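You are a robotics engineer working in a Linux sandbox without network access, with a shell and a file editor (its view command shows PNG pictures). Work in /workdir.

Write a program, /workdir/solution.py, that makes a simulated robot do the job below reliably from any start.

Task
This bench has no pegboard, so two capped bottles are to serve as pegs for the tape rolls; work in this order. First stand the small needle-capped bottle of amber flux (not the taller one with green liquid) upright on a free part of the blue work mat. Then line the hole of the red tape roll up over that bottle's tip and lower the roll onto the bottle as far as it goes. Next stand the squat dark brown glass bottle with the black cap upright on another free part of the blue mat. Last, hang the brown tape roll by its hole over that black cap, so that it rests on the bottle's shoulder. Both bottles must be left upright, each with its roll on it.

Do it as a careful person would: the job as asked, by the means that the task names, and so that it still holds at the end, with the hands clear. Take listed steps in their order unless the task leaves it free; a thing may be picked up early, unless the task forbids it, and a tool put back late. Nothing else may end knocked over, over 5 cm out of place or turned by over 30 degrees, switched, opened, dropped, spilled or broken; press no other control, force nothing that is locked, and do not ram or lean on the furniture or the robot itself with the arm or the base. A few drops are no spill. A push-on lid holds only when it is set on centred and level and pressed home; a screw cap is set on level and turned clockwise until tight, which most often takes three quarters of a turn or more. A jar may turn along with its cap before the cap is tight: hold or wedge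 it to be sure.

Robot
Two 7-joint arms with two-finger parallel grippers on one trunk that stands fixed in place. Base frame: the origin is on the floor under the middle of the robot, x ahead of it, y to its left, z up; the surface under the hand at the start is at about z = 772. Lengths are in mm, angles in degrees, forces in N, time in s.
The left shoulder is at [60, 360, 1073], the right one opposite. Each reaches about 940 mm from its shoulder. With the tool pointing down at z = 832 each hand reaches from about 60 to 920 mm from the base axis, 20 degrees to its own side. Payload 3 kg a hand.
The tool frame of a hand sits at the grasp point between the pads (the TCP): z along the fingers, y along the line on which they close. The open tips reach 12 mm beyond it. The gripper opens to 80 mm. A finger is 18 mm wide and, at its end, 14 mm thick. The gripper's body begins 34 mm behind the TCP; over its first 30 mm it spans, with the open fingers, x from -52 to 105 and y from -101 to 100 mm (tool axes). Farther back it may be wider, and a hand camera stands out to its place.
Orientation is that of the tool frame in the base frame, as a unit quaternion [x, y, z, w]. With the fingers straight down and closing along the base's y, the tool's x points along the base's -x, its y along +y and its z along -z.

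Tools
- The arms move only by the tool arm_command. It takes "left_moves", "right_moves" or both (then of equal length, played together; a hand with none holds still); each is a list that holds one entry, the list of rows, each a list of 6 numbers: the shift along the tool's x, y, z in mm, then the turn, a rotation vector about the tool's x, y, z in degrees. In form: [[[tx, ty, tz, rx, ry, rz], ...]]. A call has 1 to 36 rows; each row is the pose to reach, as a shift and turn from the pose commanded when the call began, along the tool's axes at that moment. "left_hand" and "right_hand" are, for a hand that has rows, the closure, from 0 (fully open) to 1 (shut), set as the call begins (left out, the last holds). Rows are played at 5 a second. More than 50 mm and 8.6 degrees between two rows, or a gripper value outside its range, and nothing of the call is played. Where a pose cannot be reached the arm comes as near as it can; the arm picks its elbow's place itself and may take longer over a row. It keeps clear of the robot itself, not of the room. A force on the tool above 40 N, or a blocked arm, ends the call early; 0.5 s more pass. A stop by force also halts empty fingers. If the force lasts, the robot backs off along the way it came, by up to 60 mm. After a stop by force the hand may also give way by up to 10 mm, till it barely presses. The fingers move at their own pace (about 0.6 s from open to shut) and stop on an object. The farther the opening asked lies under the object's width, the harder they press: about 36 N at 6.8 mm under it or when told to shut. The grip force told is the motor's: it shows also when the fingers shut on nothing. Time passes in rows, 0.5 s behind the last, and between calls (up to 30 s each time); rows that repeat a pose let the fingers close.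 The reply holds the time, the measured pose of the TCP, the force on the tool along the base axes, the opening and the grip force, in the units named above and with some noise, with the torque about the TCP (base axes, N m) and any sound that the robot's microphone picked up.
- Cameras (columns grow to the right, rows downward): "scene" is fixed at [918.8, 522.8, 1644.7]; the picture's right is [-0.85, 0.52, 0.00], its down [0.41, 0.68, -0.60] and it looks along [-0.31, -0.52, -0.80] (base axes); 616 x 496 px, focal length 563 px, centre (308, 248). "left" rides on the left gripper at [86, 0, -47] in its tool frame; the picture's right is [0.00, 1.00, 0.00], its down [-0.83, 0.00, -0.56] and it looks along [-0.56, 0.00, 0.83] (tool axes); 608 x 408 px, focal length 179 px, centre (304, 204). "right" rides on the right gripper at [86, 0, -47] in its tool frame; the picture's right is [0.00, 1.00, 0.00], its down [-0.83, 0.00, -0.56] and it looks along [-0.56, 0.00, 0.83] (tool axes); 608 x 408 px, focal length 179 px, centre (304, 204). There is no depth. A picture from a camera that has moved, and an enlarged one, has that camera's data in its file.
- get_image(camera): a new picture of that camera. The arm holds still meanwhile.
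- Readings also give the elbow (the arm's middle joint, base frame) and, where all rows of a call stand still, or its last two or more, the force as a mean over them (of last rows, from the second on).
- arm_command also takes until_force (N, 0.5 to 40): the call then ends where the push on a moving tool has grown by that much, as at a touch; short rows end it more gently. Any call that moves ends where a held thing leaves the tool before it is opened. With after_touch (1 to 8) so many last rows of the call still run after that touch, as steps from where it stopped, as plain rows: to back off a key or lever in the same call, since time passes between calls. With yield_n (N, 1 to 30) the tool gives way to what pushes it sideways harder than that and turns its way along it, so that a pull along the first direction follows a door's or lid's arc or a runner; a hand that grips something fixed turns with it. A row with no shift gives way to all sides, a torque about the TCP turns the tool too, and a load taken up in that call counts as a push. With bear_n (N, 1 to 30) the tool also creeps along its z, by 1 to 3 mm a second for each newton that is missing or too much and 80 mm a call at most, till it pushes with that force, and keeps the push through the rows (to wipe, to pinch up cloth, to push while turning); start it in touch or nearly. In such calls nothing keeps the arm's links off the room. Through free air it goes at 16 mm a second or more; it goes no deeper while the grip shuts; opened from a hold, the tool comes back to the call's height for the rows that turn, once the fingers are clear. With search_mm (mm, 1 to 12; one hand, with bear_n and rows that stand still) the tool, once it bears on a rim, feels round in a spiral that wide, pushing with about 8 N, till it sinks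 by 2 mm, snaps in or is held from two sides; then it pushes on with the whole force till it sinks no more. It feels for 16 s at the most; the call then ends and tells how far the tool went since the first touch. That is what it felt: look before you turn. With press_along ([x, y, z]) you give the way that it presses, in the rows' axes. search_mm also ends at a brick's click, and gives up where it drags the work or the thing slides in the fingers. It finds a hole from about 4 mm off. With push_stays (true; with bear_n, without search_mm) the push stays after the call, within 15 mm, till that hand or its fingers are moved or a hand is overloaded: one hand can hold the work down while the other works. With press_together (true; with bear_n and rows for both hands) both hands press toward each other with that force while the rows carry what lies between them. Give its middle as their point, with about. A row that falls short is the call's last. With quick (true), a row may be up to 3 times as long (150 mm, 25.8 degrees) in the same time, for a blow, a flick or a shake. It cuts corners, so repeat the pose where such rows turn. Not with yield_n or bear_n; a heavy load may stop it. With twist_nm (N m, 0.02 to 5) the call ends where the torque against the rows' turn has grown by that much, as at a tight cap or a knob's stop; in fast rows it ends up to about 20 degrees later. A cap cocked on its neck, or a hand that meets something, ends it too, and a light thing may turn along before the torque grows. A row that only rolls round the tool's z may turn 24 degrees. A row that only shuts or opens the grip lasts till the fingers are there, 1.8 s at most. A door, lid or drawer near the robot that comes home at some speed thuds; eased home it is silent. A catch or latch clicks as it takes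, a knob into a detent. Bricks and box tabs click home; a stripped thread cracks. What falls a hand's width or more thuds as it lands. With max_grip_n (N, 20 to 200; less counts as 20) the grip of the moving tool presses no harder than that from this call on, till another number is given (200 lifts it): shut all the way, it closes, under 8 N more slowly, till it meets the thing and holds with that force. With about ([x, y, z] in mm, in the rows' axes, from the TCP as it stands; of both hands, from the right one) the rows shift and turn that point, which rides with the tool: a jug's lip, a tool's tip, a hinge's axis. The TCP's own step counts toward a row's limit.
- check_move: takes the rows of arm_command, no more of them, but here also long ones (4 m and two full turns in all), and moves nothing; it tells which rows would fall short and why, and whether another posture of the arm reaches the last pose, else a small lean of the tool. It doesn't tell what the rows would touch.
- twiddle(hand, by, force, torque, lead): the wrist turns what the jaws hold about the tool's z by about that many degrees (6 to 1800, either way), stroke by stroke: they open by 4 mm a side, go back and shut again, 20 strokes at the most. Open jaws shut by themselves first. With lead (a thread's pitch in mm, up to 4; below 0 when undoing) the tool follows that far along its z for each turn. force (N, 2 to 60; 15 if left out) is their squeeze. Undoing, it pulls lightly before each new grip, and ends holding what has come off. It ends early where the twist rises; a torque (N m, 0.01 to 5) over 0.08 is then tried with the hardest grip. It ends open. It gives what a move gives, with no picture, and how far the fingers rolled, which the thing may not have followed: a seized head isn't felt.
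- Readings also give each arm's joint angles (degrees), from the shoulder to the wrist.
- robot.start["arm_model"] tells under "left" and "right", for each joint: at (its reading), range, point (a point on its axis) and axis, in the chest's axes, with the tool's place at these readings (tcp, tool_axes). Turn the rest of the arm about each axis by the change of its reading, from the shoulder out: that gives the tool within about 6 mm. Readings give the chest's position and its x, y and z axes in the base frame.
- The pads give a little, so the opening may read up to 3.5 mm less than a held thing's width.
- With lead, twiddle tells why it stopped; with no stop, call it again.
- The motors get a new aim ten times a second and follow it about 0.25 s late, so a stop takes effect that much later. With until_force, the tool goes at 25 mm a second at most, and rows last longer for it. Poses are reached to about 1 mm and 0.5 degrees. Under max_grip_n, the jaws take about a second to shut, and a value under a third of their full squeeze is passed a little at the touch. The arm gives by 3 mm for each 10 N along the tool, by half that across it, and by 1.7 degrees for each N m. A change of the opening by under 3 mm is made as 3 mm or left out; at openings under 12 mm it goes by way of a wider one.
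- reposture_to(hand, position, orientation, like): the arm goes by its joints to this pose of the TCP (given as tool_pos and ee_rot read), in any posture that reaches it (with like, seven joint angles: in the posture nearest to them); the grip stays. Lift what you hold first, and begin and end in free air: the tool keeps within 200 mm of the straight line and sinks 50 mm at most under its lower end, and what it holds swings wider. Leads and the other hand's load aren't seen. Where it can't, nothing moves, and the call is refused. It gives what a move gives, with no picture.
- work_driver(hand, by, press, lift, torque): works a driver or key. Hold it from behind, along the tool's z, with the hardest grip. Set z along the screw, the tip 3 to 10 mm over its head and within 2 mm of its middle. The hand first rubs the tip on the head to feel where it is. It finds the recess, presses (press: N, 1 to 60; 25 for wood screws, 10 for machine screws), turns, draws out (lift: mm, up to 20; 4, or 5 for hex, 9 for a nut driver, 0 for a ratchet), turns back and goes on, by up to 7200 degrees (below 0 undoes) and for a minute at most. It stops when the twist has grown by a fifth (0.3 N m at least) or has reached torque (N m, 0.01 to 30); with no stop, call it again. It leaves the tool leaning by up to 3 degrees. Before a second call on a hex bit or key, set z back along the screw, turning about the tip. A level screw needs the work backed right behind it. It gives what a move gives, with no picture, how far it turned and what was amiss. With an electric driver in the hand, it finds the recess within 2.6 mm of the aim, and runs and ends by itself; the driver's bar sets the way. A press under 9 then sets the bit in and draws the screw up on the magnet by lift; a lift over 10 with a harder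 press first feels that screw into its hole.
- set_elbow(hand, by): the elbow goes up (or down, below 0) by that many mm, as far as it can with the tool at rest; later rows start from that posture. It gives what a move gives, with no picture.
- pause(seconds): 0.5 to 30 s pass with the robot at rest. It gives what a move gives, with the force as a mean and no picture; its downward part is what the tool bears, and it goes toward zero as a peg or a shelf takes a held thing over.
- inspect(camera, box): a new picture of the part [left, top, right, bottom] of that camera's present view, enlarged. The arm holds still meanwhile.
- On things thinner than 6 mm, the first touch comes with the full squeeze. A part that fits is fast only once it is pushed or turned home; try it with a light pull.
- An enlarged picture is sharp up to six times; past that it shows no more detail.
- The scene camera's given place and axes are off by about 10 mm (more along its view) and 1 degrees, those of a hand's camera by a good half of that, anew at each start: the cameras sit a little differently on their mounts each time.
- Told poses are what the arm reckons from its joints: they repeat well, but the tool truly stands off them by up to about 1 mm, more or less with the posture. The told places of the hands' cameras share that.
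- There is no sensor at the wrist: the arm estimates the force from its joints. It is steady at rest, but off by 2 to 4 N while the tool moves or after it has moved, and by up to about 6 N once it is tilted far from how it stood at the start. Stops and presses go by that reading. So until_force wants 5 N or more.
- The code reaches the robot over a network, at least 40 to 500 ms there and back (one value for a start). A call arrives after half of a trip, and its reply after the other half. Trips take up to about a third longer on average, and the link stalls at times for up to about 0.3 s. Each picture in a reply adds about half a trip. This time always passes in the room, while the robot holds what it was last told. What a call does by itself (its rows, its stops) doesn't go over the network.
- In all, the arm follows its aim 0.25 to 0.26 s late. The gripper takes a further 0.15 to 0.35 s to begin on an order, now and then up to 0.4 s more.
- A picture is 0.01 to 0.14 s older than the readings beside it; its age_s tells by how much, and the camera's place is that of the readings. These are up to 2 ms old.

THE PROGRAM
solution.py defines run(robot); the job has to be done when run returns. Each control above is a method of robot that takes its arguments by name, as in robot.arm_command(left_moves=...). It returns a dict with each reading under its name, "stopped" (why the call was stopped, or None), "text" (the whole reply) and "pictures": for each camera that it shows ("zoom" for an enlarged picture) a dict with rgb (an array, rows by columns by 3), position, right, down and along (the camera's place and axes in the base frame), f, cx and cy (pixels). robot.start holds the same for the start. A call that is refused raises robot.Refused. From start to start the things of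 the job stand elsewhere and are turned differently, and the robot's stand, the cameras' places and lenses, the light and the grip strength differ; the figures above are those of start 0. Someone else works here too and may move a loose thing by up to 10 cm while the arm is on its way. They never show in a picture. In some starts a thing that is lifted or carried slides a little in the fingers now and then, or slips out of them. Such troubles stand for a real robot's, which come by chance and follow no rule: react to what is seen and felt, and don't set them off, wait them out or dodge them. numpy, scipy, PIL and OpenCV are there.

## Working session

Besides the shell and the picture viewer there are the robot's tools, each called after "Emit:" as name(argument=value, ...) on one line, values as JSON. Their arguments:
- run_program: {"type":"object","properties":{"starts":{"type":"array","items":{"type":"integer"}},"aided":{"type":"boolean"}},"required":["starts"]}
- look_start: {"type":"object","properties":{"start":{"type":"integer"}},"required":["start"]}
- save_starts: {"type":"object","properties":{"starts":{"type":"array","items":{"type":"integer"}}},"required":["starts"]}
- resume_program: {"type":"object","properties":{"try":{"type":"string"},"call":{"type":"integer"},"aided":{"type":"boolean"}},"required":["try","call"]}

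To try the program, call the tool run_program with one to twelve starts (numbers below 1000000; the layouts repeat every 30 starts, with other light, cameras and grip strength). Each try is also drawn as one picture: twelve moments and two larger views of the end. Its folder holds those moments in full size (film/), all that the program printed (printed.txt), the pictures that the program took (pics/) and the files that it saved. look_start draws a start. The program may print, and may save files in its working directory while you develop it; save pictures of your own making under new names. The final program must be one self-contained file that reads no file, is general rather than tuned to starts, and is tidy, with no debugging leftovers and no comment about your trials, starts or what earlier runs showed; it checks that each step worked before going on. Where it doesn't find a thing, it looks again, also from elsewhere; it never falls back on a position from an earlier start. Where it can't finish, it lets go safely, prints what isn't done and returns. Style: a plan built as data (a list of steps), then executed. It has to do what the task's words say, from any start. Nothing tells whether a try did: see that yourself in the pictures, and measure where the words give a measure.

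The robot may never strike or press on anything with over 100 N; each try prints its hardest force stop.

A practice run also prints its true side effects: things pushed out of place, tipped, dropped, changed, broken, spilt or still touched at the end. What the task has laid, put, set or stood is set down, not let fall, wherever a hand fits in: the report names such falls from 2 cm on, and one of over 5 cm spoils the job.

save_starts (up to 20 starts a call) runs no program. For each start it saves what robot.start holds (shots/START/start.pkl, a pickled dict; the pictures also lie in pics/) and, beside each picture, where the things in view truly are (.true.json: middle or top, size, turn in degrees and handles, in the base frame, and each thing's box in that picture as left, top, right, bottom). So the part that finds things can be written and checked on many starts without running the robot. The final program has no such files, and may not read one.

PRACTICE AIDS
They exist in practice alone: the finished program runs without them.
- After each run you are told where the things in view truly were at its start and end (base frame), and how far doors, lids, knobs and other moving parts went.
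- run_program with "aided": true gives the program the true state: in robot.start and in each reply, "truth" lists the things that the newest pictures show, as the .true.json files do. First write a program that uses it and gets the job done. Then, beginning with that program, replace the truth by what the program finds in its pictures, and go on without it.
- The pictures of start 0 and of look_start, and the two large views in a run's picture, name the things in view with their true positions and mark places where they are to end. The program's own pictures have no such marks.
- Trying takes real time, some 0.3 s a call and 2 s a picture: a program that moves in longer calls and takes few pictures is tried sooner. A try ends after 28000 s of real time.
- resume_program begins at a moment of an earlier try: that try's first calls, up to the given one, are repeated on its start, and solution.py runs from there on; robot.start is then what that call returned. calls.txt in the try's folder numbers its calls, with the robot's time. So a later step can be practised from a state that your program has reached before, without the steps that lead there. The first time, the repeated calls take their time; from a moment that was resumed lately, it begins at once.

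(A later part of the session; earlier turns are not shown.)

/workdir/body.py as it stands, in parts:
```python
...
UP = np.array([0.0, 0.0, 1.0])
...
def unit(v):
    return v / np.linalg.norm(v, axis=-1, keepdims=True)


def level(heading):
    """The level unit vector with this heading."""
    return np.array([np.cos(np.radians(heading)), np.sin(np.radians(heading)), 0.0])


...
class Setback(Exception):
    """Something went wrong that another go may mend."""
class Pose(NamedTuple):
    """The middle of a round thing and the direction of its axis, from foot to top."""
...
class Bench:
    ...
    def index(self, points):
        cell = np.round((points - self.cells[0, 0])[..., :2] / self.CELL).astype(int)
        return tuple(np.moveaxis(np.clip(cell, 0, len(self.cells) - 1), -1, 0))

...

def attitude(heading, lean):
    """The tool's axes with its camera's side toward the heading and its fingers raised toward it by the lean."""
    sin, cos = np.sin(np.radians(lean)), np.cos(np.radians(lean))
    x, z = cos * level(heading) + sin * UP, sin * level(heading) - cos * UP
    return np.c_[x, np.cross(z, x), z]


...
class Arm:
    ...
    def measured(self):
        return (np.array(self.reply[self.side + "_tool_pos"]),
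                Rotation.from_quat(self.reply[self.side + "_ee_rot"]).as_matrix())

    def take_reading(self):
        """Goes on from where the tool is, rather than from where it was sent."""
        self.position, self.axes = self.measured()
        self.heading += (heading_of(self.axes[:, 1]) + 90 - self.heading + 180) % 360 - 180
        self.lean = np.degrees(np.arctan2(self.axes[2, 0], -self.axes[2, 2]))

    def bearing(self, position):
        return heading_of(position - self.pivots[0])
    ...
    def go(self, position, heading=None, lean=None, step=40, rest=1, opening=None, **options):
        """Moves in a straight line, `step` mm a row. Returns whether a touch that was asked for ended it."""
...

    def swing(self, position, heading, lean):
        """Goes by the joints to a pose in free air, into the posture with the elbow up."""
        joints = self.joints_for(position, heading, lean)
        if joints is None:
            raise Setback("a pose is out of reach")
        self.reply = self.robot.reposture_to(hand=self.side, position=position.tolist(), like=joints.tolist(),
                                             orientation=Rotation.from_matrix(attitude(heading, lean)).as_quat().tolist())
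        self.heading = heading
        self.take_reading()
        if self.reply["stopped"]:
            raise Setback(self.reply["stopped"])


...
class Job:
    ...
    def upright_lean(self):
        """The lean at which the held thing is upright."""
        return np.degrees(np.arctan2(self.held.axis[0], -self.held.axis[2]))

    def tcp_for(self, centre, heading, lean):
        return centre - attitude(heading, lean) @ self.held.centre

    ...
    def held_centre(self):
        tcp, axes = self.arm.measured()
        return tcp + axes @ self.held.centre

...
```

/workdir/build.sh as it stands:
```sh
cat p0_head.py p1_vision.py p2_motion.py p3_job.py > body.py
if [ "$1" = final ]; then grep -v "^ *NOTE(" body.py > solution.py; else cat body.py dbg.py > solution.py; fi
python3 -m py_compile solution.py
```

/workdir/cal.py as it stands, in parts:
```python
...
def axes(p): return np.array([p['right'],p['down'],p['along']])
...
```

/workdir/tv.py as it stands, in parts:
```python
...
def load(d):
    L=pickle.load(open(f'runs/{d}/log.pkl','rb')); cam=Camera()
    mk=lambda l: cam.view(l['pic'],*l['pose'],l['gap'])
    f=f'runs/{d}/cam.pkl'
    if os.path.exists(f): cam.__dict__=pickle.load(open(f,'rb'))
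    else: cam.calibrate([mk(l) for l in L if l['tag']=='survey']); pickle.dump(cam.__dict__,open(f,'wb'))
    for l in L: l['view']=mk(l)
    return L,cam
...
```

Emit:
run_program(starts=[1], aided=true)

```text
start 1: the program ran to its end; ended at 238 s after 130 calls; force stops 0; side effects: none; picture: runs/010_start1/film.png
truly, at the start (base frame, mm): flux bottle middle [882.0, 10.0, 786.0], turned -115.0 degrees; silicone work mat middle [700.0, 200.0, 763.0], turned -90.0 degrees; double sided tape roll middle [476.0, 156.0, 769.0], turned -12.0 degrees; primer bottle middle [410.0, -100.0, 775.0], turned -90.0 degrees; heat tape roll middle [306.0, 78.0, 772.0], turned -28.0 degrees; left mouse button middle [682.0, -189.0, 797.0], slid to -0.0 (shut 0.0, open 1.0); computer mouse middle [655.0, -177.0, 792.0], turned 4.0 degrees; right mouse button middle [680.0, -163.0, 797.0], slid to -0.0 (shut 0.0, open 1.0); mouse pad middle [748.0, -204.0, 774.0], turned -89.0 degrees; bottle cap middle [410.0, -100.0, 790.0], turned -90.0 degrees; magnet pin middle [722.0, 197.0, 776.0], turned -86.0 degrees; magnet pin middle [761.0, 225.0, 776.0], turned -86.0 degrees; glue remover middle [754.0, -74.0, 788.0], turned 9.0 degrees; phone back cover middle [803.0, -177.0, 781.0], turned -94.0 degrees; hot air hose middle [653.0, 459.0, 787.0]; phone mainboard middle [761.0, 198.0, 776.0], turned -86.0 degrees
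truly, at the end (base frame, mm): flux bottle middle [615.0, 162.0, 787.0], turned 175.0 degrees; silicone work mat middle [700.0, 201.0, 763.0], turned -90.0 degrees; double sided tape roll middle [616.0, 163.0, 772.0], turned 6.0 degrees; primer bottle middle [560.0, 205.0, 778.0], turned 5.0 degrees; heat tape roll middle [549.0, 67.0, 775.0], turned -53.0 degrees; needle cap middle [612.0, 162.0, 814.0], turned 175.0 degrees; bottle cap middle [560.0, 205.0, 793.0], turned 5.0 degrees; magnet pin middle [722.0, 198.0, 776.0], turned -86.0 degrees; tweezer leg middle [713.0, 125.0, 767.0], turned to -0.0 degrees (shut 0.0, open 5.0); tweezers middle [709.0, 118.0, 767.0], turned -159.0 degrees; opening card middle [680.0, 67.0, 764.0], turned -21.0 degrees; magnet pin middle [759.0, 172.0, 776.0], turned -86.0 degrees; magnet pin middle [761.0, 226.0, 776.0], turned -86.0 degrees; phone mainboard middle [761.0, 199.0, 776.0], turned -86.0 degrees; magnet pin middle [788.0, 174.0, 776.0], turned -86.0 degrees; board holder plate middle [787.0, 194.0, 769.0], turned -105.0 degrees
truly, parts that move: left mouse button slides from 0 (shut) to 1 (open) mm: -0 at the start, -0 to -0 on the way, -0 at the end; right mouse button slides from 0 (shut) to 1 (open) mm: -0 at the start, -0 to -0 on the way, -0 at the end; tweezer leg turns from 0 (shut) to 5 (open) degrees: -0 at the start, -0 to -0 on the way, -0 at the end; scroll wheel turns from 0 (shut) to 360 (open) degrees: 0 at the start, 0 to 0 on the way, 0 at the end; remover rod turns from 0 (shut) to 360 (open) degrees: 0 at the start, 0 to 0 on the way, 0 at the end; pgdn key slides from 0 (shut) to 2 (open) mm: -0 at the start, -0 to -0 on the way, -0 at the end; pgup key slides from 0 (shut) to 2 (open) mm: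 -0 at the start, -0 to -0 on the way, -0 at the end; right key slides from 0 (shut) to 2 (open) mm: -0 at the start, -0 to -0 on the way, -0 at the end
106 thread 1.2 0 True [-3.1 -0.1 32.4]
112 thread 2.2 0 True [-4.   0.1 32.3]
118 thread 1.5 15 True [-3.8 -0.3 33.9]
124 thread 1.5 -15 True [-3.3  0.8 32.2]
130 thread 0.3 0 True [-2.7 -0.  32.9]
132 down [-2.1  0.1 48.7]
stand the brown bottle on the mat: the brown bottle is not to be seen between the fingers
hang the brown roll on the brown bottle: the brown bottle does not stand on the mat
stand the brown bottle on the mat: the brown bottle is not to be seen between the fingers
not done: stand the brown bottle on the mat
not done: hang the brown roll on the brown bottle
pics 45 real 431
```

```bash
cd /workdir && ls runs/010_start1 && grep -v "^   " runs/010_start1/dbg.txt | cut -c1-170 | head -90
```

```text
calls.txt
dbg.txt
film
film.png
log.pkl
pics
printed.txt
solution.py
18 [4] h-30 l35 survey flux bottle [878.7   9.4 789.5]
18 [4] h-30 l35 survey red roll [476.  154.7 774. ]
18 [4] h-30 l35 survey brown bottle [ 410.7 -100.   780. ]
18 [4] h-30 l35 survey brown roll [308.   74.7 777. ]
18 [4] h-30 l35 survey green bottle [862.6 133.3 805. ]
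18 [4] h-30 l35 step stand the flux bottle on the mat
52 [5] h24 l45 fit flux bottle [882.2  11.4 785.9] tilt 0.3 sup 0.74 like 0.85 err [ 0.2  1.4 -0.1] ttilt 0
55 [6] h24 l45 fit flux bottle [882.   10.7 785.5] tilt 0.7 sup 0.74 like 0.84 err [ 0.   0.7 -0.5] ttilt 0
58 [7] h24 l45 fit flux bottle [881.8  10.8 784.5] tilt 0.3 sup 0.71 like 0.70 err [-0.2  0.8 -1.5] ttilt 0
68 [8] h-32 l45 fit flux bottle [592.3 179.2 841.2] tilt 0.6 sup 0.60 like 0.44 err [ 0.3  0.2 -1.8] ttilt 1
68 [8] h-32 l45 fit flux bottle [592.3 179.2 841.2] tilt 0.5 sup 0.62 like 0.44 err [ 0.3  0.2 -1.8] ttilt 1
68 [8] h-32 l45 fit flux bottle [586.6 182.2 844.3] tilt 25.5 sup 0.27 like 0.27 err [-5.4  3.2  1.3] ttilt 1
68 [8] h-32 l45 fit flux bottle [592.3 179.2 840.9] tilt 0.6 sup 0.62 like 0.44 err [ 0.3  0.2 -2.1] ttilt 1
72 [10] h-32 l44 fit flux bottle [615.8 164.  799.2] tilt 0.1 sup 0.60 like 0.54 err [-0.2  0.  -1.8] ttilt 0
78 [11] h-32 l44 fit flux bottle [617.2 165.  785.4] tilt 0.3 sup 0.79 like 0.84 err [ 0.2  1.  -1.6] ttilt 0
78 [11] h-32 l44 step hang the red roll on the flux bottle
84 [12] h-24 l35 fit red roll [475.7 156.7 769.3] tilt 0.5 sup 0.93 like 0.95 err [-0.3  0.7  0.3] ttilt 0
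86 [13] h-24 l35 fit red roll [476.2 156.5 769.4] tilt 0.2 sup 0.96 like 0.97 err [0.2 0.5 0.4] ttilt 0
90 [14] h-24 l35 fit red roll [476.5 156.4 768.9] tilt 0.4 sup 0.96 like 0.85 err [ 0.5  0.4 -0.1] ttilt 0
98 [15] h-17 l35 fit red roll [574.1 177.3 858.9] tilt 0.5 sup 0.87 like 0.65 err [ 0.1  0.3 -0.1] ttilt 0
98 [16] h-17 l35 fit flux bottle [617.3 165.1 785.2] tilt 0.2 sup 0.80 like 0.89 err [ 0.3  1.1 -1.8] ttilt 0
98 [16] h-17 l35 aside [-1.  -0.1  0. ]
100 [17] h-17 l35 fit red roll [615.6 165.  858.4] tilt 0.1 sup 0.85 like 0.68 err [-0.4  1.   0.4] ttilt 0
106 [17] h-17 l35 thread 1.2 0 True [-3.1 -0.1 32.4]
112 [17] h-17 l35 thread 2.2 0 True [-4.   0.1 32.3]
118 [17] h-17 l35 thread 1.5 15 True [-3.8 -0.3 33.9]
124 [17] h-17 l35 thread 1.5 -15 True [-3.3  0.8 32.2]
130 [17] h-17 l35 thread 0.3 0 True [-2.7 -0.  32.9]
132 [17] h-17 l35 down [-2.1  0.1 48.7]
136 [18] h-17 l35 fit red roll [604.6 154.  818.8] tilt 0.3 sup 0.06 like 0.00 err [-11.4  -8.   46.8] ttilt 0
136 [19] h-17 l35 fit red roll [615.2 161.  801. ] tilt 0.8 sup 0.22 like 0.29 err [-0.8 -1.  29. ] ttilt 0
136 [21] h-17 l35 fit red roll [616.1 162.4 772.4] tilt 0.1 sup 0.92 like 0.97 err [0.1 0.4 0.4] ttilt 0
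136 [21] h-17 l35 step stand the brown bottle on the mat
143 [22] h-68 l15 fit brown bottle [410.  -99.9 773.6] tilt 0.1 sup 0.82 like 0.60 err [-0.   0.1 -1.4] ttilt 0
145 [23] h-68 l15 fit brown bottle [410.2 -99.7 773.3] tilt 0.7 sup 0.83 like 0.62 err [ 0.2  0.3 -1.7] ttilt 0
148 [24] h-68 l15 fit brown bottle [ 410.  -100.   773.9] tilt 1.2 sup 0.75 like 0.64 err [-0.   0.  -1.1] ttilt 0
157 [25] h-55 l14 fit brown bottle [558.5  82.  828.3] tilt 0.4 sup 0.74 like 0.30 err [ 0.5 -0.  -1.7] ttilt 1
157 [25] h-55 l14 fit brown bottle [558.5  82.  828.3] tilt 0.4 sup 0.74 like 0.30 err [ 0.5 -0.  -1.7] ttilt 1
157 [25] h-55 l14 fit brown bottle [556.1  85.7 831.9] tilt 28.5 sup 0.32 like 0.41 err [-1.9  3.7  1.9] ttilt 1
157 [25] h-55 l14 fit brown bottle [555.1  87.  833.2] tilt 38.7 sup 0.29 like 0.40 err [-2.9  5.   3.2] ttilt 1
162 [26] h-55 l14 fit brown bottle [558.4  82.3 776.2] tilt 0.4 sup 0.78 like 0.45 err [ 0.4  0.3 -1.8] ttilt 0
162 [26] h-55 l14 step stand the brown bottle on the mat
166 [27] h12 l15 fit brown bottle [558.3  82.6 776.2] tilt 0.2 sup 0.85 like 0.45 err [ 0.3  0.6 -1.8] ttilt 0
167 [28] h12 l15 fit brown bottle [558.1  82.6 776.5] tilt 0.7 sup 0.84 like 0.37 err [ 0.1  0.6 -1.5] ttilt 0
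171 [29] h12 l15 fit brown bottle [558.1  82.5 776.8] tilt 0.8 sup 0.81 like 0.27 err [ 0.1  0.5 -1.2] ttilt 0
179 [30] h-25 l14 fit brown bottle [533.8  53.7 806.4] tilt 0.5 sup 0.72 like 0.70 err [-0.2  0.7 -1.6] ttilt 1
182 [32] h-25 l14 fit brown bottle [598.9  24.7 789.7] tilt 0.1 sup 0.71 like 0.35 err [-0.1  0.7 -1.3] ttilt 1
189 [33] h-25 l14 fit brown bottle [600.6  26.  782.5] tilt 4.2 sup 0.49 like 0.82 err [ 1.6 -1.   2.5] ttilt 11
189 [33] h-25 l14 step hang the brown roll on the brown bottle
194 [34] h-15 l20 fit brown roll [305.8  78.8 770. ] tilt 0.1 sup 0.95 like 0.96 err [-0.2  0.8 -2. ] ttilt 0
196 [35] h-15 l20 fit brown roll [305.9  78.8 770.6] tilt 0.2 sup 0.85 like 0.94 err [-0.1  0.8 -1.4] ttilt 0
200 [36] h-15 l20 fit brown roll [305.6  78.7 771.6] tilt 0.3 sup 0.72 like 0.66 err [-0.4  0.7 -0.4] ttilt 0
208 [37] h-39 l20 fit brown roll [550.4  66.4 825.7] tilt 0.2 sup 0.86 like 0.19 err [-0.6  0.4 -1.3] ttilt 0
208 [37] h-39 l20 fit brown roll [550.4  66.4 825.6] tilt 0.2 sup 0.86 like 0.19 err [-0.6  0.4 -1.4] ttilt 0
208 [37] h-39 l20 fit brown roll [550.4  66.4 825.6] tilt 0.2 sup 0.86 like 0.19 err [-0.6  0.4 -1.4] ttilt 0
208 [37] h-39 l20 fit brown roll [550.4  66.4 825.7] tilt 0.2 sup 0.86 like 0.19 err [-0.6  0.4 -1.3] ttilt 0
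208 [38] h-39 l20 fit brown bottle [599.4  27.  778.6] tilt 8.8 sup 0.70 like 0.91 err [ 0.4  0.  -1.4] ttilt 11
214 [39] h-39 l20 fit brown roll [548.5  66.6 772.8] tilt 6.7 sup 0.96 like 0.47 err [-0.5  0.6 -2.2] ttilt 7
214 [39] h-39 l20 step stand the brown bottle on the mat
216 [40] h-54 l15 fit brown bottle [599.1  26.6 778.5] tilt 11.3 sup 0.82 like 0.93 err [ 0.1 -0.4 -1.5] ttilt 11
218 [41] h-54 l15 fit brown bottle [599.   27.  778.6] tilt 11.9 sup 0.82 like 0.91 err [-0.  -0.  -1.4] ttilt 11
221 [42] h-54 l15 fit brown bottle [599.6  26.4 779.5] tilt 11.7 sup 0.73 like 0.66 err [ 0.6 -0.6 -0.5] ttilt 11
232 [43] h65 l5 fit brown bottle [558.2 206.3 840.8] tilt 6.1 sup 0.66 like 0.37 err [-0.8  0.3 -1.2] ttilt 6
232 [43] h65 l5 fit brown bottle [558.2 206.3 840.8] tilt 6.1 sup 0.66 like 0.37 err [-0.8  0.3 -1.2] ttilt 6
232 [43] h65 l5 fit brown bottle [558.3 206.7 841.2] tilt 8.2 sup 0.50 like 0.36 err [-0.7  0.7 -0.8] ttilt 6
232 [43] h65 l5 fit brown bottle [559.2 207.7 842.5] tilt 13.2 sup 0.39 like 0.33 err [0.2 1.7 0.5] ttilt 6
237 [44] h65 l5 fit brown bottle [559.4 205.6 776.1] tilt 0.5 sup 0.82 like 0.45 err [-0.6  0.6 -1.9] ttilt 0
```

View /workdir/runs/010_start1/film.png

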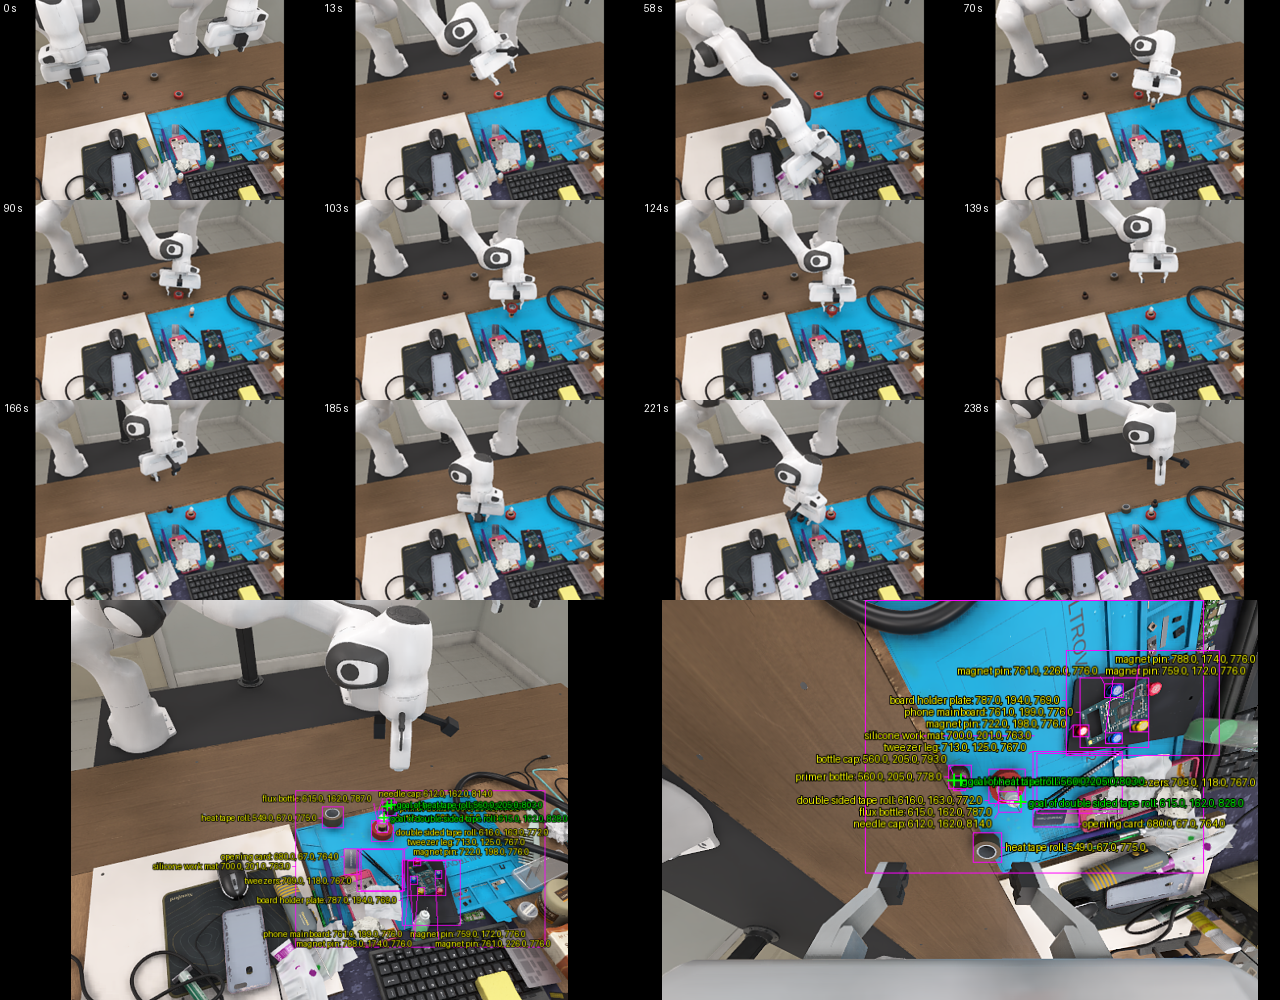

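```bash
cd /workdir
awk 'NR>=44 && NR<=56' runs/010_start1/calls.txt | cut -c1-150; grep -n -A14 "aside" runs/010_start1/dbg.txt | cut -c1-260
```

```text
44 100.1 s inspect
45 102.7 s arm_command
46 106.3 s arm_command
47 107.8 s arm_command
48 108.7 s arm_command
49 112.3 s arm_command
50 113.8 s arm_command
51 114.9 s arm_command
52 118.2 s arm_command
53 119.7 s arm_command
54 120.6 s arm_command
55 124.2 s arm_command
56 125.6 s arm_command
47:98 [16] h-17 l35 aside [-1.  -0.1  0. ]
48-   arm_command t99.9 [614.2, 165.4, 865.7] gap 46.4 F [-0.7, 0.6, -0.9] q [ 51  48  -3  83 -45  43 -83]  
49-100 [17] h-17 l35 fit red roll [615.6 165.  858.4] tilt 0.1 sup 0.85 like 0.68 err [-0.4  1.   0.4] ttilt 0
50-   arm_command t102.7 [613.1, 165.1, 824.9] gap 46.4 F [-1.1, 0.8, 0.0] q [ 51  52  -4  81 -46  41 -80]  
51-   arm_command t106.3 [612.7, 165.3, 810.1] gap 46.4 F [0.6, 1.4, -0.6] q [ 52  54  -6  81 -45  40 -80] stopped in row 14 (right hand): the force on the tool changed by as much as was asked; the commanded pose now lies on the row's line, as far along as the
52-106 [17] h-17 l35 thread 1.2 0 True [-3.1 -0.1 32.4]
53-   arm_command t107.8 [611.7, 164.7, 825.5] gap 46.4 F [-1.1, 1.4, -1.6] q [ 52  52  -6  82 -45  40 -81]  
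54-   arm_command t108.7 [611.7, 164.8, 825.4] gap 46.4 F [-0.9, 1.4, -1.8] q [ 52  52  -6  82 -45  40 -81]  
55-   arm_command t112.3 [611.8, 165.5, 810.0] gap 46.4 F [0.2, 0.6, 0.6] q [ 52  53  -6  81 -45  40 -80] stopped in row 14 (right hand): the force on the tool changed by as much as was asked; the commanded pose now lies on the row's line, as far along as the 
56-112 [17] h-17 l35 thread 2.2 0 True [-4.   0.1 32.3]
57-   arm_command t113.8 [610.9, 164.4, 825.4] gap 46.4 F [-0.6, 0.8, 0.0] q [ 52  51  -6  82 -45  40 -80]  
58-   arm_command t114.9 [612.9, 164.3, 826.0] gap 46.4 F [-1.5, -0.2, -1.2] q [ 52  52  -6  82 -45  41 -81]  
59-   arm_command t118.2 [612.0, 165.1, 811.6] gap 46.4 F [-1.2, 0.8, 0.4] q [ 52  53  -6  81 -45  40 -80] stopped in row 13 (right hand): the force on the tool changed by as much as was asked; the commanded pose now lies on the row's line, as far along as the
60-118 [17] h-17 l35 thread 1.5 15 True [-3.8 -0.3 33.9]
61-   arm_command t119.7 [612.6, 164.4, 825.4] gap 46.4 F [-0.1, 1.4, -1.7] q [ 52  52  -6  82 -45  40 -81]  
```

```bash
cd /workdir && grep -o "the commanded pose now.*" runs/010_start1/dbg.txt | head -1; cat > xr.py <<'E'
def NOTE(*a): pass
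import pickle
np.set_printoptions(precision=1,suppress=True,linewidth=200)
def resumed(robot,d,s,k):
    st=pickle.load(open(f'/workdir/shots/{s}/start.pkl','rb')); L=pickle.load(open(f'/workdir/runs/{d}/log.pkl','rb'))
    class P:
        start=st; Refused=robot.Refused
        def __getattr__(s,n): return getattr(robot,n)
    job=Job(P()); job.eyes.camera.__dict__=L[k]['cam']
    job.arm.reply=robot.pause(seconds=0.5); job.arm.heading=-20; job.arm.take_reading()
    return job,L
def tru(job,robot):
    o=robot.get_image(camera='right'); return [(t['name'][:6],t['centre'],t['tilt'],t['yaw']) for t in o['truth'] if t['name'] in('flux bottle','double sided tape roll')]
E
cat > x1.py <<'E'
def run(robot):
    job,L=resumed(robot,'010_start1',1,17); A=job.arm
    p=Pose(*L[17]['fits'][0][1]); tcp,R=A.measured(); job.held=Pose((p.centre-tcp)@R,p.axis@R)
    foot=np.array([617.3,165.1,763+9]); way=unit(np.array([-1,-.1,0])); h0=A.heading; side=np.cross(UP,way)
    print(tru(job,robot))
    def probe(d,tw=0,lat=0):
        G=foot+d*way+lat*side
        A.go(job.tcp_for(G+50*UP,h0+tw,A.lean),h0+tw,step=8)
        t=A.go(job.tcp_for(G+27*UP,h0+tw,A.lean),step=1.2,rest=0,until_force=5)
        c=job.held_centre()-foot; print(d,tw,lat,'->',t,np.array([c@way,c@side,c[2]]),tru(job,robot)[0])
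        A.go(A.position+(50-c[2])*UP,step=6)
    for d in (0,1.5,2.3): probe(d)
    for tw in (-15,-7,7,15): probe(2.6,tw)
    probe(5.0)
E
cat body.py xr.py x1.py > solution.py
```

```text
the commanded pose now lies on the row's line, as far along as the tool got 
```

Emit:
resume_program(try="010_start1", call=44, aided=true)

```text
start 1: the program ran to its end; ended at 165 s after 34 calls; force stops 0; side effects: stock tape is still touched; picture: runs/011_start1/film.png
truly, at the start (base frame, mm): flux bottle middle [882.0, 10.0, 786.0], turned -115.0 degrees; silicone work mat middle [700.0, 200.0, 763.0], turned -90.0 degrees; double sided tape roll middle [476.0, 156.0, 769.0], turned -12.0 degrees; primer bottle middle [410.0, -100.0, 775.0], turned -90.0 degrees; heat tape roll middle [306.0, 78.0, 772.0], turned -28.0 degrees; left mouse button middle [682.0, -189.0, 797.0], slid to -0.0 (shut 0.0, open 1.0); computer mouse middle [655.0, -177.0, 792.0], turned 4.0 degrees; right mouse button middle [680.0, -163.0, 797.0], slid to -0.0 (shut 0.0, open 1.0); mouse pad middle [748.0, -204.0, 774.0], turned -89.0 degrees; bottle cap middle [410.0, -100.0, 790.0], turned -90.0 degrees; magnet pin middle [722.0, 197.0, 776.0], turned -86.0 degrees; magnet pin middle [761.0, 225.0, 776.0], turned -86.0 degrees; glue remover middle [754.0, -74.0, 788.0], turned 9.0 degrees; phone back cover middle [803.0, -177.0, 781.0], turned -94.0 degrees; hot air hose middle [653.0, 459.0, 787.0]; phone mainboard middle [761.0, 198.0, 776.0], turned -86.0 degrees
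truly, at the end (base frame, mm): flux bottle middle [617.0, 168.0, 789.0], turned -176.0 degrees; silicone work mat middle [700.0, 200.0, 763.0], turned -90.0 degrees; double sided tape roll middle [612.0, 163.0, 822.0], turned -4.0 degrees; primer bottle middle [410.0, -100.0, 775.0], turned -90.0 degrees; heat tape roll middle [306.0, 78.0, 772.0], turned -28.0 degrees; needle cap middle [603.0, 164.0, 812.0], turned -176.0 degrees; tweezer leg middle [713.0, 124.0, 767.0], turned to -0.0 degrees (shut 0.0, open 5.0); magnet pin middle [722.0, 197.0, 776.0], turned -86.0 degrees; tweezers middle [709.0, 117.0, 767.0], turned -159.0 degrees; opening card middle [680.0, 66.0, 764.0], turned -20.0 degrees; magnet pin middle [759.0, 171.0, 776.0], turned -86.0 degrees; phone mainboard middle [761.0, 198.0, 776.0], turned -86.0 degrees; magnet pin middle [761.0, 225.0, 776.0], turned -86.0 degrees; magnet pin middle [788.0, 173.0, 776.0], turned -86.0 degrees; board holder plate middle [787.0, 193.0, 769.0], turned -105.0 degrees; wiping tissue middle [788.0, 93.0, 775.0], its own corners [[762.0, 136.0, 776.0], [748.0, 72.0, 772.0], [810.0, 47.0, 772.0], [832.0, 112.0, 769.0]], 86% lying open
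truly, parts that move: left mouse button slides from 0 (shut) to 1 (open) mm: -0 at the start, -0 to -0 on the way, -0 at the end; right mouse button slides from 0 (shut) to 1 (open) mm: -0 at the start, -0 to -0 on the way, -0 at the end; tweezer leg turns from 0 (shut) to 5 (open) degrees: -0 at the start, -0 to -0 on the way, -0 at the end; remover rod turns from 0 (shut) to 360 (open) degrees: 0 at the start, 0 to 0 on the way, 0 at the end; pgdn key slides from 0 (shut) to 2 (open) mm: -0 at the start, -0 to -0 on the way, -0 at the end; pgup key slides from 0 (shut) to 2 (open) mm: -0 at the start, -0 to -0 on the way, -0 at the end; right key slides from 0 (shut) to 2 (open) mm: -0 at the start, -0 to -0 on the way, -0 at the end; rshift key slides from 0 (shut) to 2 (open) mm: -0 at the start, -0 to -0 on the way, -0 at the end
[('flux b', [617.0, 164.0, 787.0], 0, -174.0), ('double', [615.0, 164.0, 858.0], 0, -5.0)]
0 0 0 -> True [ 0.2 -0.4 32. ] ('flux b', [618.0, 165.0, 788.0], 0, -174.0)
1.5 0 0 -> True [ 0.4  0.  30.9] ('flux b', [619.0, 165.0, 788.0], 2, -174.0)
2.3 0 0 -> True [ 2.   0.1 31.1] ('flux b', [618.0, 165.0, 788.0], 1, -174.0)
2.6 -15 0 -> True [ 3.  -0.3 31.3] ('flux b', [617.0, 165.0, 788.0], 2, -174.0)
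2.6 -7 0 -> True [ 2.5  0.1 31.1] ('flux b', [617.0, 165.0, 787.0], 0, -174.0)
2.6 7 0 -> True [ 3.  -0.4 30.9] ('flux b', [617.0, 165.0, 787.0], 0, -174.0)
2.6 15 0 -> True [ 2.5  0.2 30.9] ('flux b', [617.0, 165.0, 788.0], 1, -174.0)
5.0 0 0 -> True [ 5.4  0.1 36.8] ('flux b', [617.0, 167.0, 789.0], 23, -176.0)
```

```bash
cd /workdir && python3 - <<'E'
s=open('p2_motion.py').read()
s=s.replace('''def attitude(heading, lean):
    """The tool's axes with its camera's side toward the heading and its fingers raised toward it by the lean."""
    sin, cos = np.sin(np.radians(lean)), np.cos(np.radians(lean))
    x, z = cos * level(heading) + sin * UP, sin * level(heading) - cos * UP
    return np.c_[x, np.cross(z, x), z]
''','''def attitude(heading, lean, bank=0.0):
    """The tool's axes: its camera's side toward the heading and raised by the lean, its left raised by the bank."""
    return Rotation.from_euler("ZXY", (heading, bank, -lean), degrees=True).as_matrix() * [1, -1, -1]
''')
s=s.replace('''        self.lean = np.degrees(np.arctan2(self.axes[2, 0], -self.axes[2, 2]))
''','''        self.lean = np.degrees(np.arctan2(self.axes[2, 0], -self.axes[2, 2]))
        self.bank = -np.degrees(np.arcsin(self.axes[2, 1]))
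''')
a=s.index('    def go('); b=s.index('    def swing(')
s=s[:a]+'''    def go(self, position, heading=None, lean=None, bank=0.0, step=40, rest=1, opening=None, **options):
        """Moves in a straight line, `step` mm a row. Returns whether a touch that was asked for ended it."""
        start = np.r_[self.position, self.heading, self.lean, self.bank]
        end = np.r_[position, self.heading if heading is None else heading, self.lean if lean is None else lean, bank]
        length, turn = np.linalg.norm((end - start)[:3]), np.abs(end - start)[3:].sum()
        count = int(np.ceil(max(length / step, turn / min(step, 7.5), 1)))
        path = list(np.linspace(start, end, count + 1)[1:]) + [end] * rest
        if opening is not None:
            options[self.side + "_hand"] = 1 - opening / 80
        for first in range(0, len(path), 20):
            part = path[first:first + 20]
            rows = [np.r_[(pose[:3] - self.position) @ self.axes,
                          Rotation.from_matrix(self.axes.T @ attitude(*pose[3:])).as_rotvec(degrees=True)].tolist()
                    for pose in part]
            self.reply = self.robot.arm_command(**{self.side + "_moves": [rows]}, **options)
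            stopped, reached, pose = self.reply["stopped"], self.measured()[0], part[-1]
            touched = bool(stopped) and "until_force" in options and "changed by as much" in stopped
            if touched:
                pose = start + (end - start) * np.clip((reached - start[:3]) @ (end - start)[:3] / max(length, 0.1) ** 2, 0, 1)
            elif stopped or np.abs(reached - pose[:3]).max() > 4:
                self.take_reading()
                raise Setback(stopped or "the arm fell short of a pose")
            self.position, (self.heading, self.lean, self.bank), self.axes = pose[:3], pose[3:], attitude(*pose[3:])
            if touched:
                return True
        return False

'''+s[b:]
open('p2_motion.py','w').write(s)
E
sh build.sh; python3 - <<'E'
exec(open('/workdir/body.py').read())
print(attitude(30,20).round(3)); sin,cos=np.sin(np.radians(20)),np.cos(np.radians(20)); x,z=cos*level(30)+sin*UP,sin*level(30)-cos*UP; print(np.c_[x,np.cross(z,x),z].round(3)); print(attitude(0,20,10).round(3))
E
cat > x1.py <<'E'
def run(robot):
    job,L=resumed(robot,'010_start1',1,17); A=job.arm
    p=Pose(*L[17]['fits'][0][1]); tcp,R=A.measured(); job.held=Pose((p.centre-tcp)@R,p.axis@R)
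    foot=np.array([617.3,165.1,763.]); way=unit(np.array([-1,-.1,0])); h0=A.heading; side=np.cross(UP,way); l0=job.upright_lean()
    lip=job.held.centre-9*job.held.axis+13.35*way@attitude(h0,l0)
    def to(d,h,dip,**k):
        lean=l0-dip*way@level(h0); bank=-dip*way@level(h0+90)
        t=A.go(foot+(13.35+d)*way+h*UP-attitude(h0,lean,bank)@lip,h0,lean,bank,**k)
        p,R=A.measured(); c=p+R@lip-foot; return t,np.array([c@way-13.35,c@side,c[2]])
    def probe(d,dip,d2):
        to(d,48,dip,step=6); to(d,37,dip,step=3); A.take_reading()
        t,c=to(d,24,dip,step=1,rest=0,until_force=5); b=tru(job,robot)[0][1:]
        h=c[2]+0.7; c1=to(d2,h,dip,step=1)[1]; to(d2,h,0,step=2)
        t2,c2=to(d2,14,0,step=1.5,rest=0,until_force=5)
        print(d,dip,d2,'->',t,c,b,c1,t2,c2,tru(job,robot)[0][1:])
        to(2.3,50,0,step=4); b=tru(job,robot)[0]; print('    ',b); 
    probe(3.2,6,1.5); probe(3.2,9,1.5); probe(3.2,4,2)
E
cat body.py xr.py x1.py > solution.py
```

```text
[[ 0.814  0.5    0.296]
 [ 0.47  -0.866  0.171]
 [ 0.342 -0.    -0.94 ]]
[[ 0.814  0.5    0.296]
 [ 0.47  -0.866  0.171]
 [ 0.342  0.    -0.94 ]]
[[ 0.94  -0.     0.342]
 [-0.059 -0.985  0.163]
 [ 0.337 -0.174 -0.925]]
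```

Emit:
resume_program(try="010_start1", call=44, aided=true)

```text
start 1: the program ran to its end; ended at 144 s after 31 calls; force stops 0; side effects: stock tape is still touched; picture: runs/012_start1/film.png
truly, at the start (base frame, mm): flux bottle middle [882.0, 10.0, 786.0], turned -115.0 degrees; silicone work mat middle [700.0, 200.0, 763.0], turned -90.0 degrees; double sided tape roll middle [476.0, 156.0, 769.0], turned -12.0 degrees; primer bottle middle [410.0, -100.0, 775.0], turned -90.0 degrees; heat tape roll middle [306.0, 78.0, 772.0], turned -28.0 degrees; left mouse button middle [682.0, -189.0, 797.0], slid to -0.0 (shut 0.0, open 1.0); computer mouse middle [655.0, -177.0, 792.0], turned 4.0 degrees; right mouse button middle [680.0, -163.0, 797.0], slid to -0.0 (shut 0.0, open 1.0); mouse pad middle [748.0, -204.0, 774.0], turned -89.0 degrees; bottle cap middle [410.0, -100.0, 790.0], turned -90.0 degrees; magnet pin middle [722.0, 197.0, 776.0], turned -86.0 degrees; magnet pin middle [761.0, 225.0, 776.0], turned -86.0 degrees; glue remover middle [754.0, -74.0, 788.0], turned 9.0 degrees; phone back cover middle [803.0, -177.0, 781.0], turned -94.0 degrees; hot air hose middle [653.0, 459.0, 787.0]; phone mainboard middle [761.0, 198.0, 776.0], turned -86.0 degrees
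truly, at the end (base frame, mm): flux bottle middle [619.0, 165.0, 788.0], turned -174.0 degrees; silicone work mat middle [700.0, 200.0, 763.0], turned -90.0 degrees; double sided tape roll middle [615.0, 165.0, 822.0], turned -3.0 degrees; primer bottle middle [410.0, -100.0, 775.0], turned -90.0 degrees; heat tape roll middle [306.0, 78.0, 772.0], turned -28.0 degrees; needle cap middle [615.0, 165.0, 814.0], turned -174.0 degrees; magnet pin middle [722.0, 197.0, 776.0], turned -86.0 degrees; tweezer leg middle [713.0, 124.0, 767.0], turned to -0.0 degrees (shut 0.0, open 5.0); tweezers middle [709.0, 117.0, 767.0], turned -159.0 degrees; opening card middle [680.0, 66.0, 764.0], turned -20.0 degrees; magnet pin middle [759.0, 171.0, 776.0], turned -86.0 degrees; phone mainboard middle [761.0, 198.0, 776.0], turned -86.0 degrees; magnet pin middle [761.0, 225.0, 776.0], turned -86.0 degrees; magnet pin middle [788.0, 173.0, 776.0], turned -86.0 degrees; board holder plate middle [787.0, 193.0, 769.0], turned -105.0 degrees; wiping tissue middle [788.0, 93.0, 775.0], its own corners [[762.0, 136.0, 776.0], [748.0, 72.0, 772.0], [810.0, 47.0, 772.0], [832.0, 112.0, 769.0]], 86% lying open
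truly, parts that move: left mouse button slides from 0 (shut) to 1 (open) mm: -0 at the start, -0 to -0 on the way, -0 at the end; right mouse button slides from 0 (shut) to 1 (open) mm: -0 at the start, -0 to -0 on the way, -0 at the end; tweezer leg turns from 0 (shut) to 5 (open) degrees: -0 at the start, -0 to -0 on the way, -0 at the end
3.2 6 1.5 -> True [ 2.3 -0.6 28.3] ([617.0, 165.0, 788.0], 1, -174.0) [ 1.2 -0.8 29. ] True [ 0.9 -0.6 30.2] ([619.0, 165.0, 788.0], 2, -175.0)
     ('flux b', [618.0, 165.0, 787.0], 0, -174.0)
3.2 9 1.5 -> True [ 3.7 -1.  32.3] ([617.0, 165.0, 788.0], 4, -174.0) [ 1.6 -0.8 32.8] True [ 0.7 -1.1 29.9] ([619.0, 165.0, 788.0], 1, -174.0)
     ('flux b', [619.0, 165.0, 787.0], 0, -174.0)
3.2 4 2 -> True [ 2.  -0.6 28.6] ([618.0, 165.0, 788.0], 2, -174.0) [ 1.6 -0.2 28.9] True [ 1.3  0.2 29.7] ([619.0, 165.0, 788.0], 1, -174.0)
     ('flux b', [619.0, 165.0, 788.0], 0, -174.0)
```

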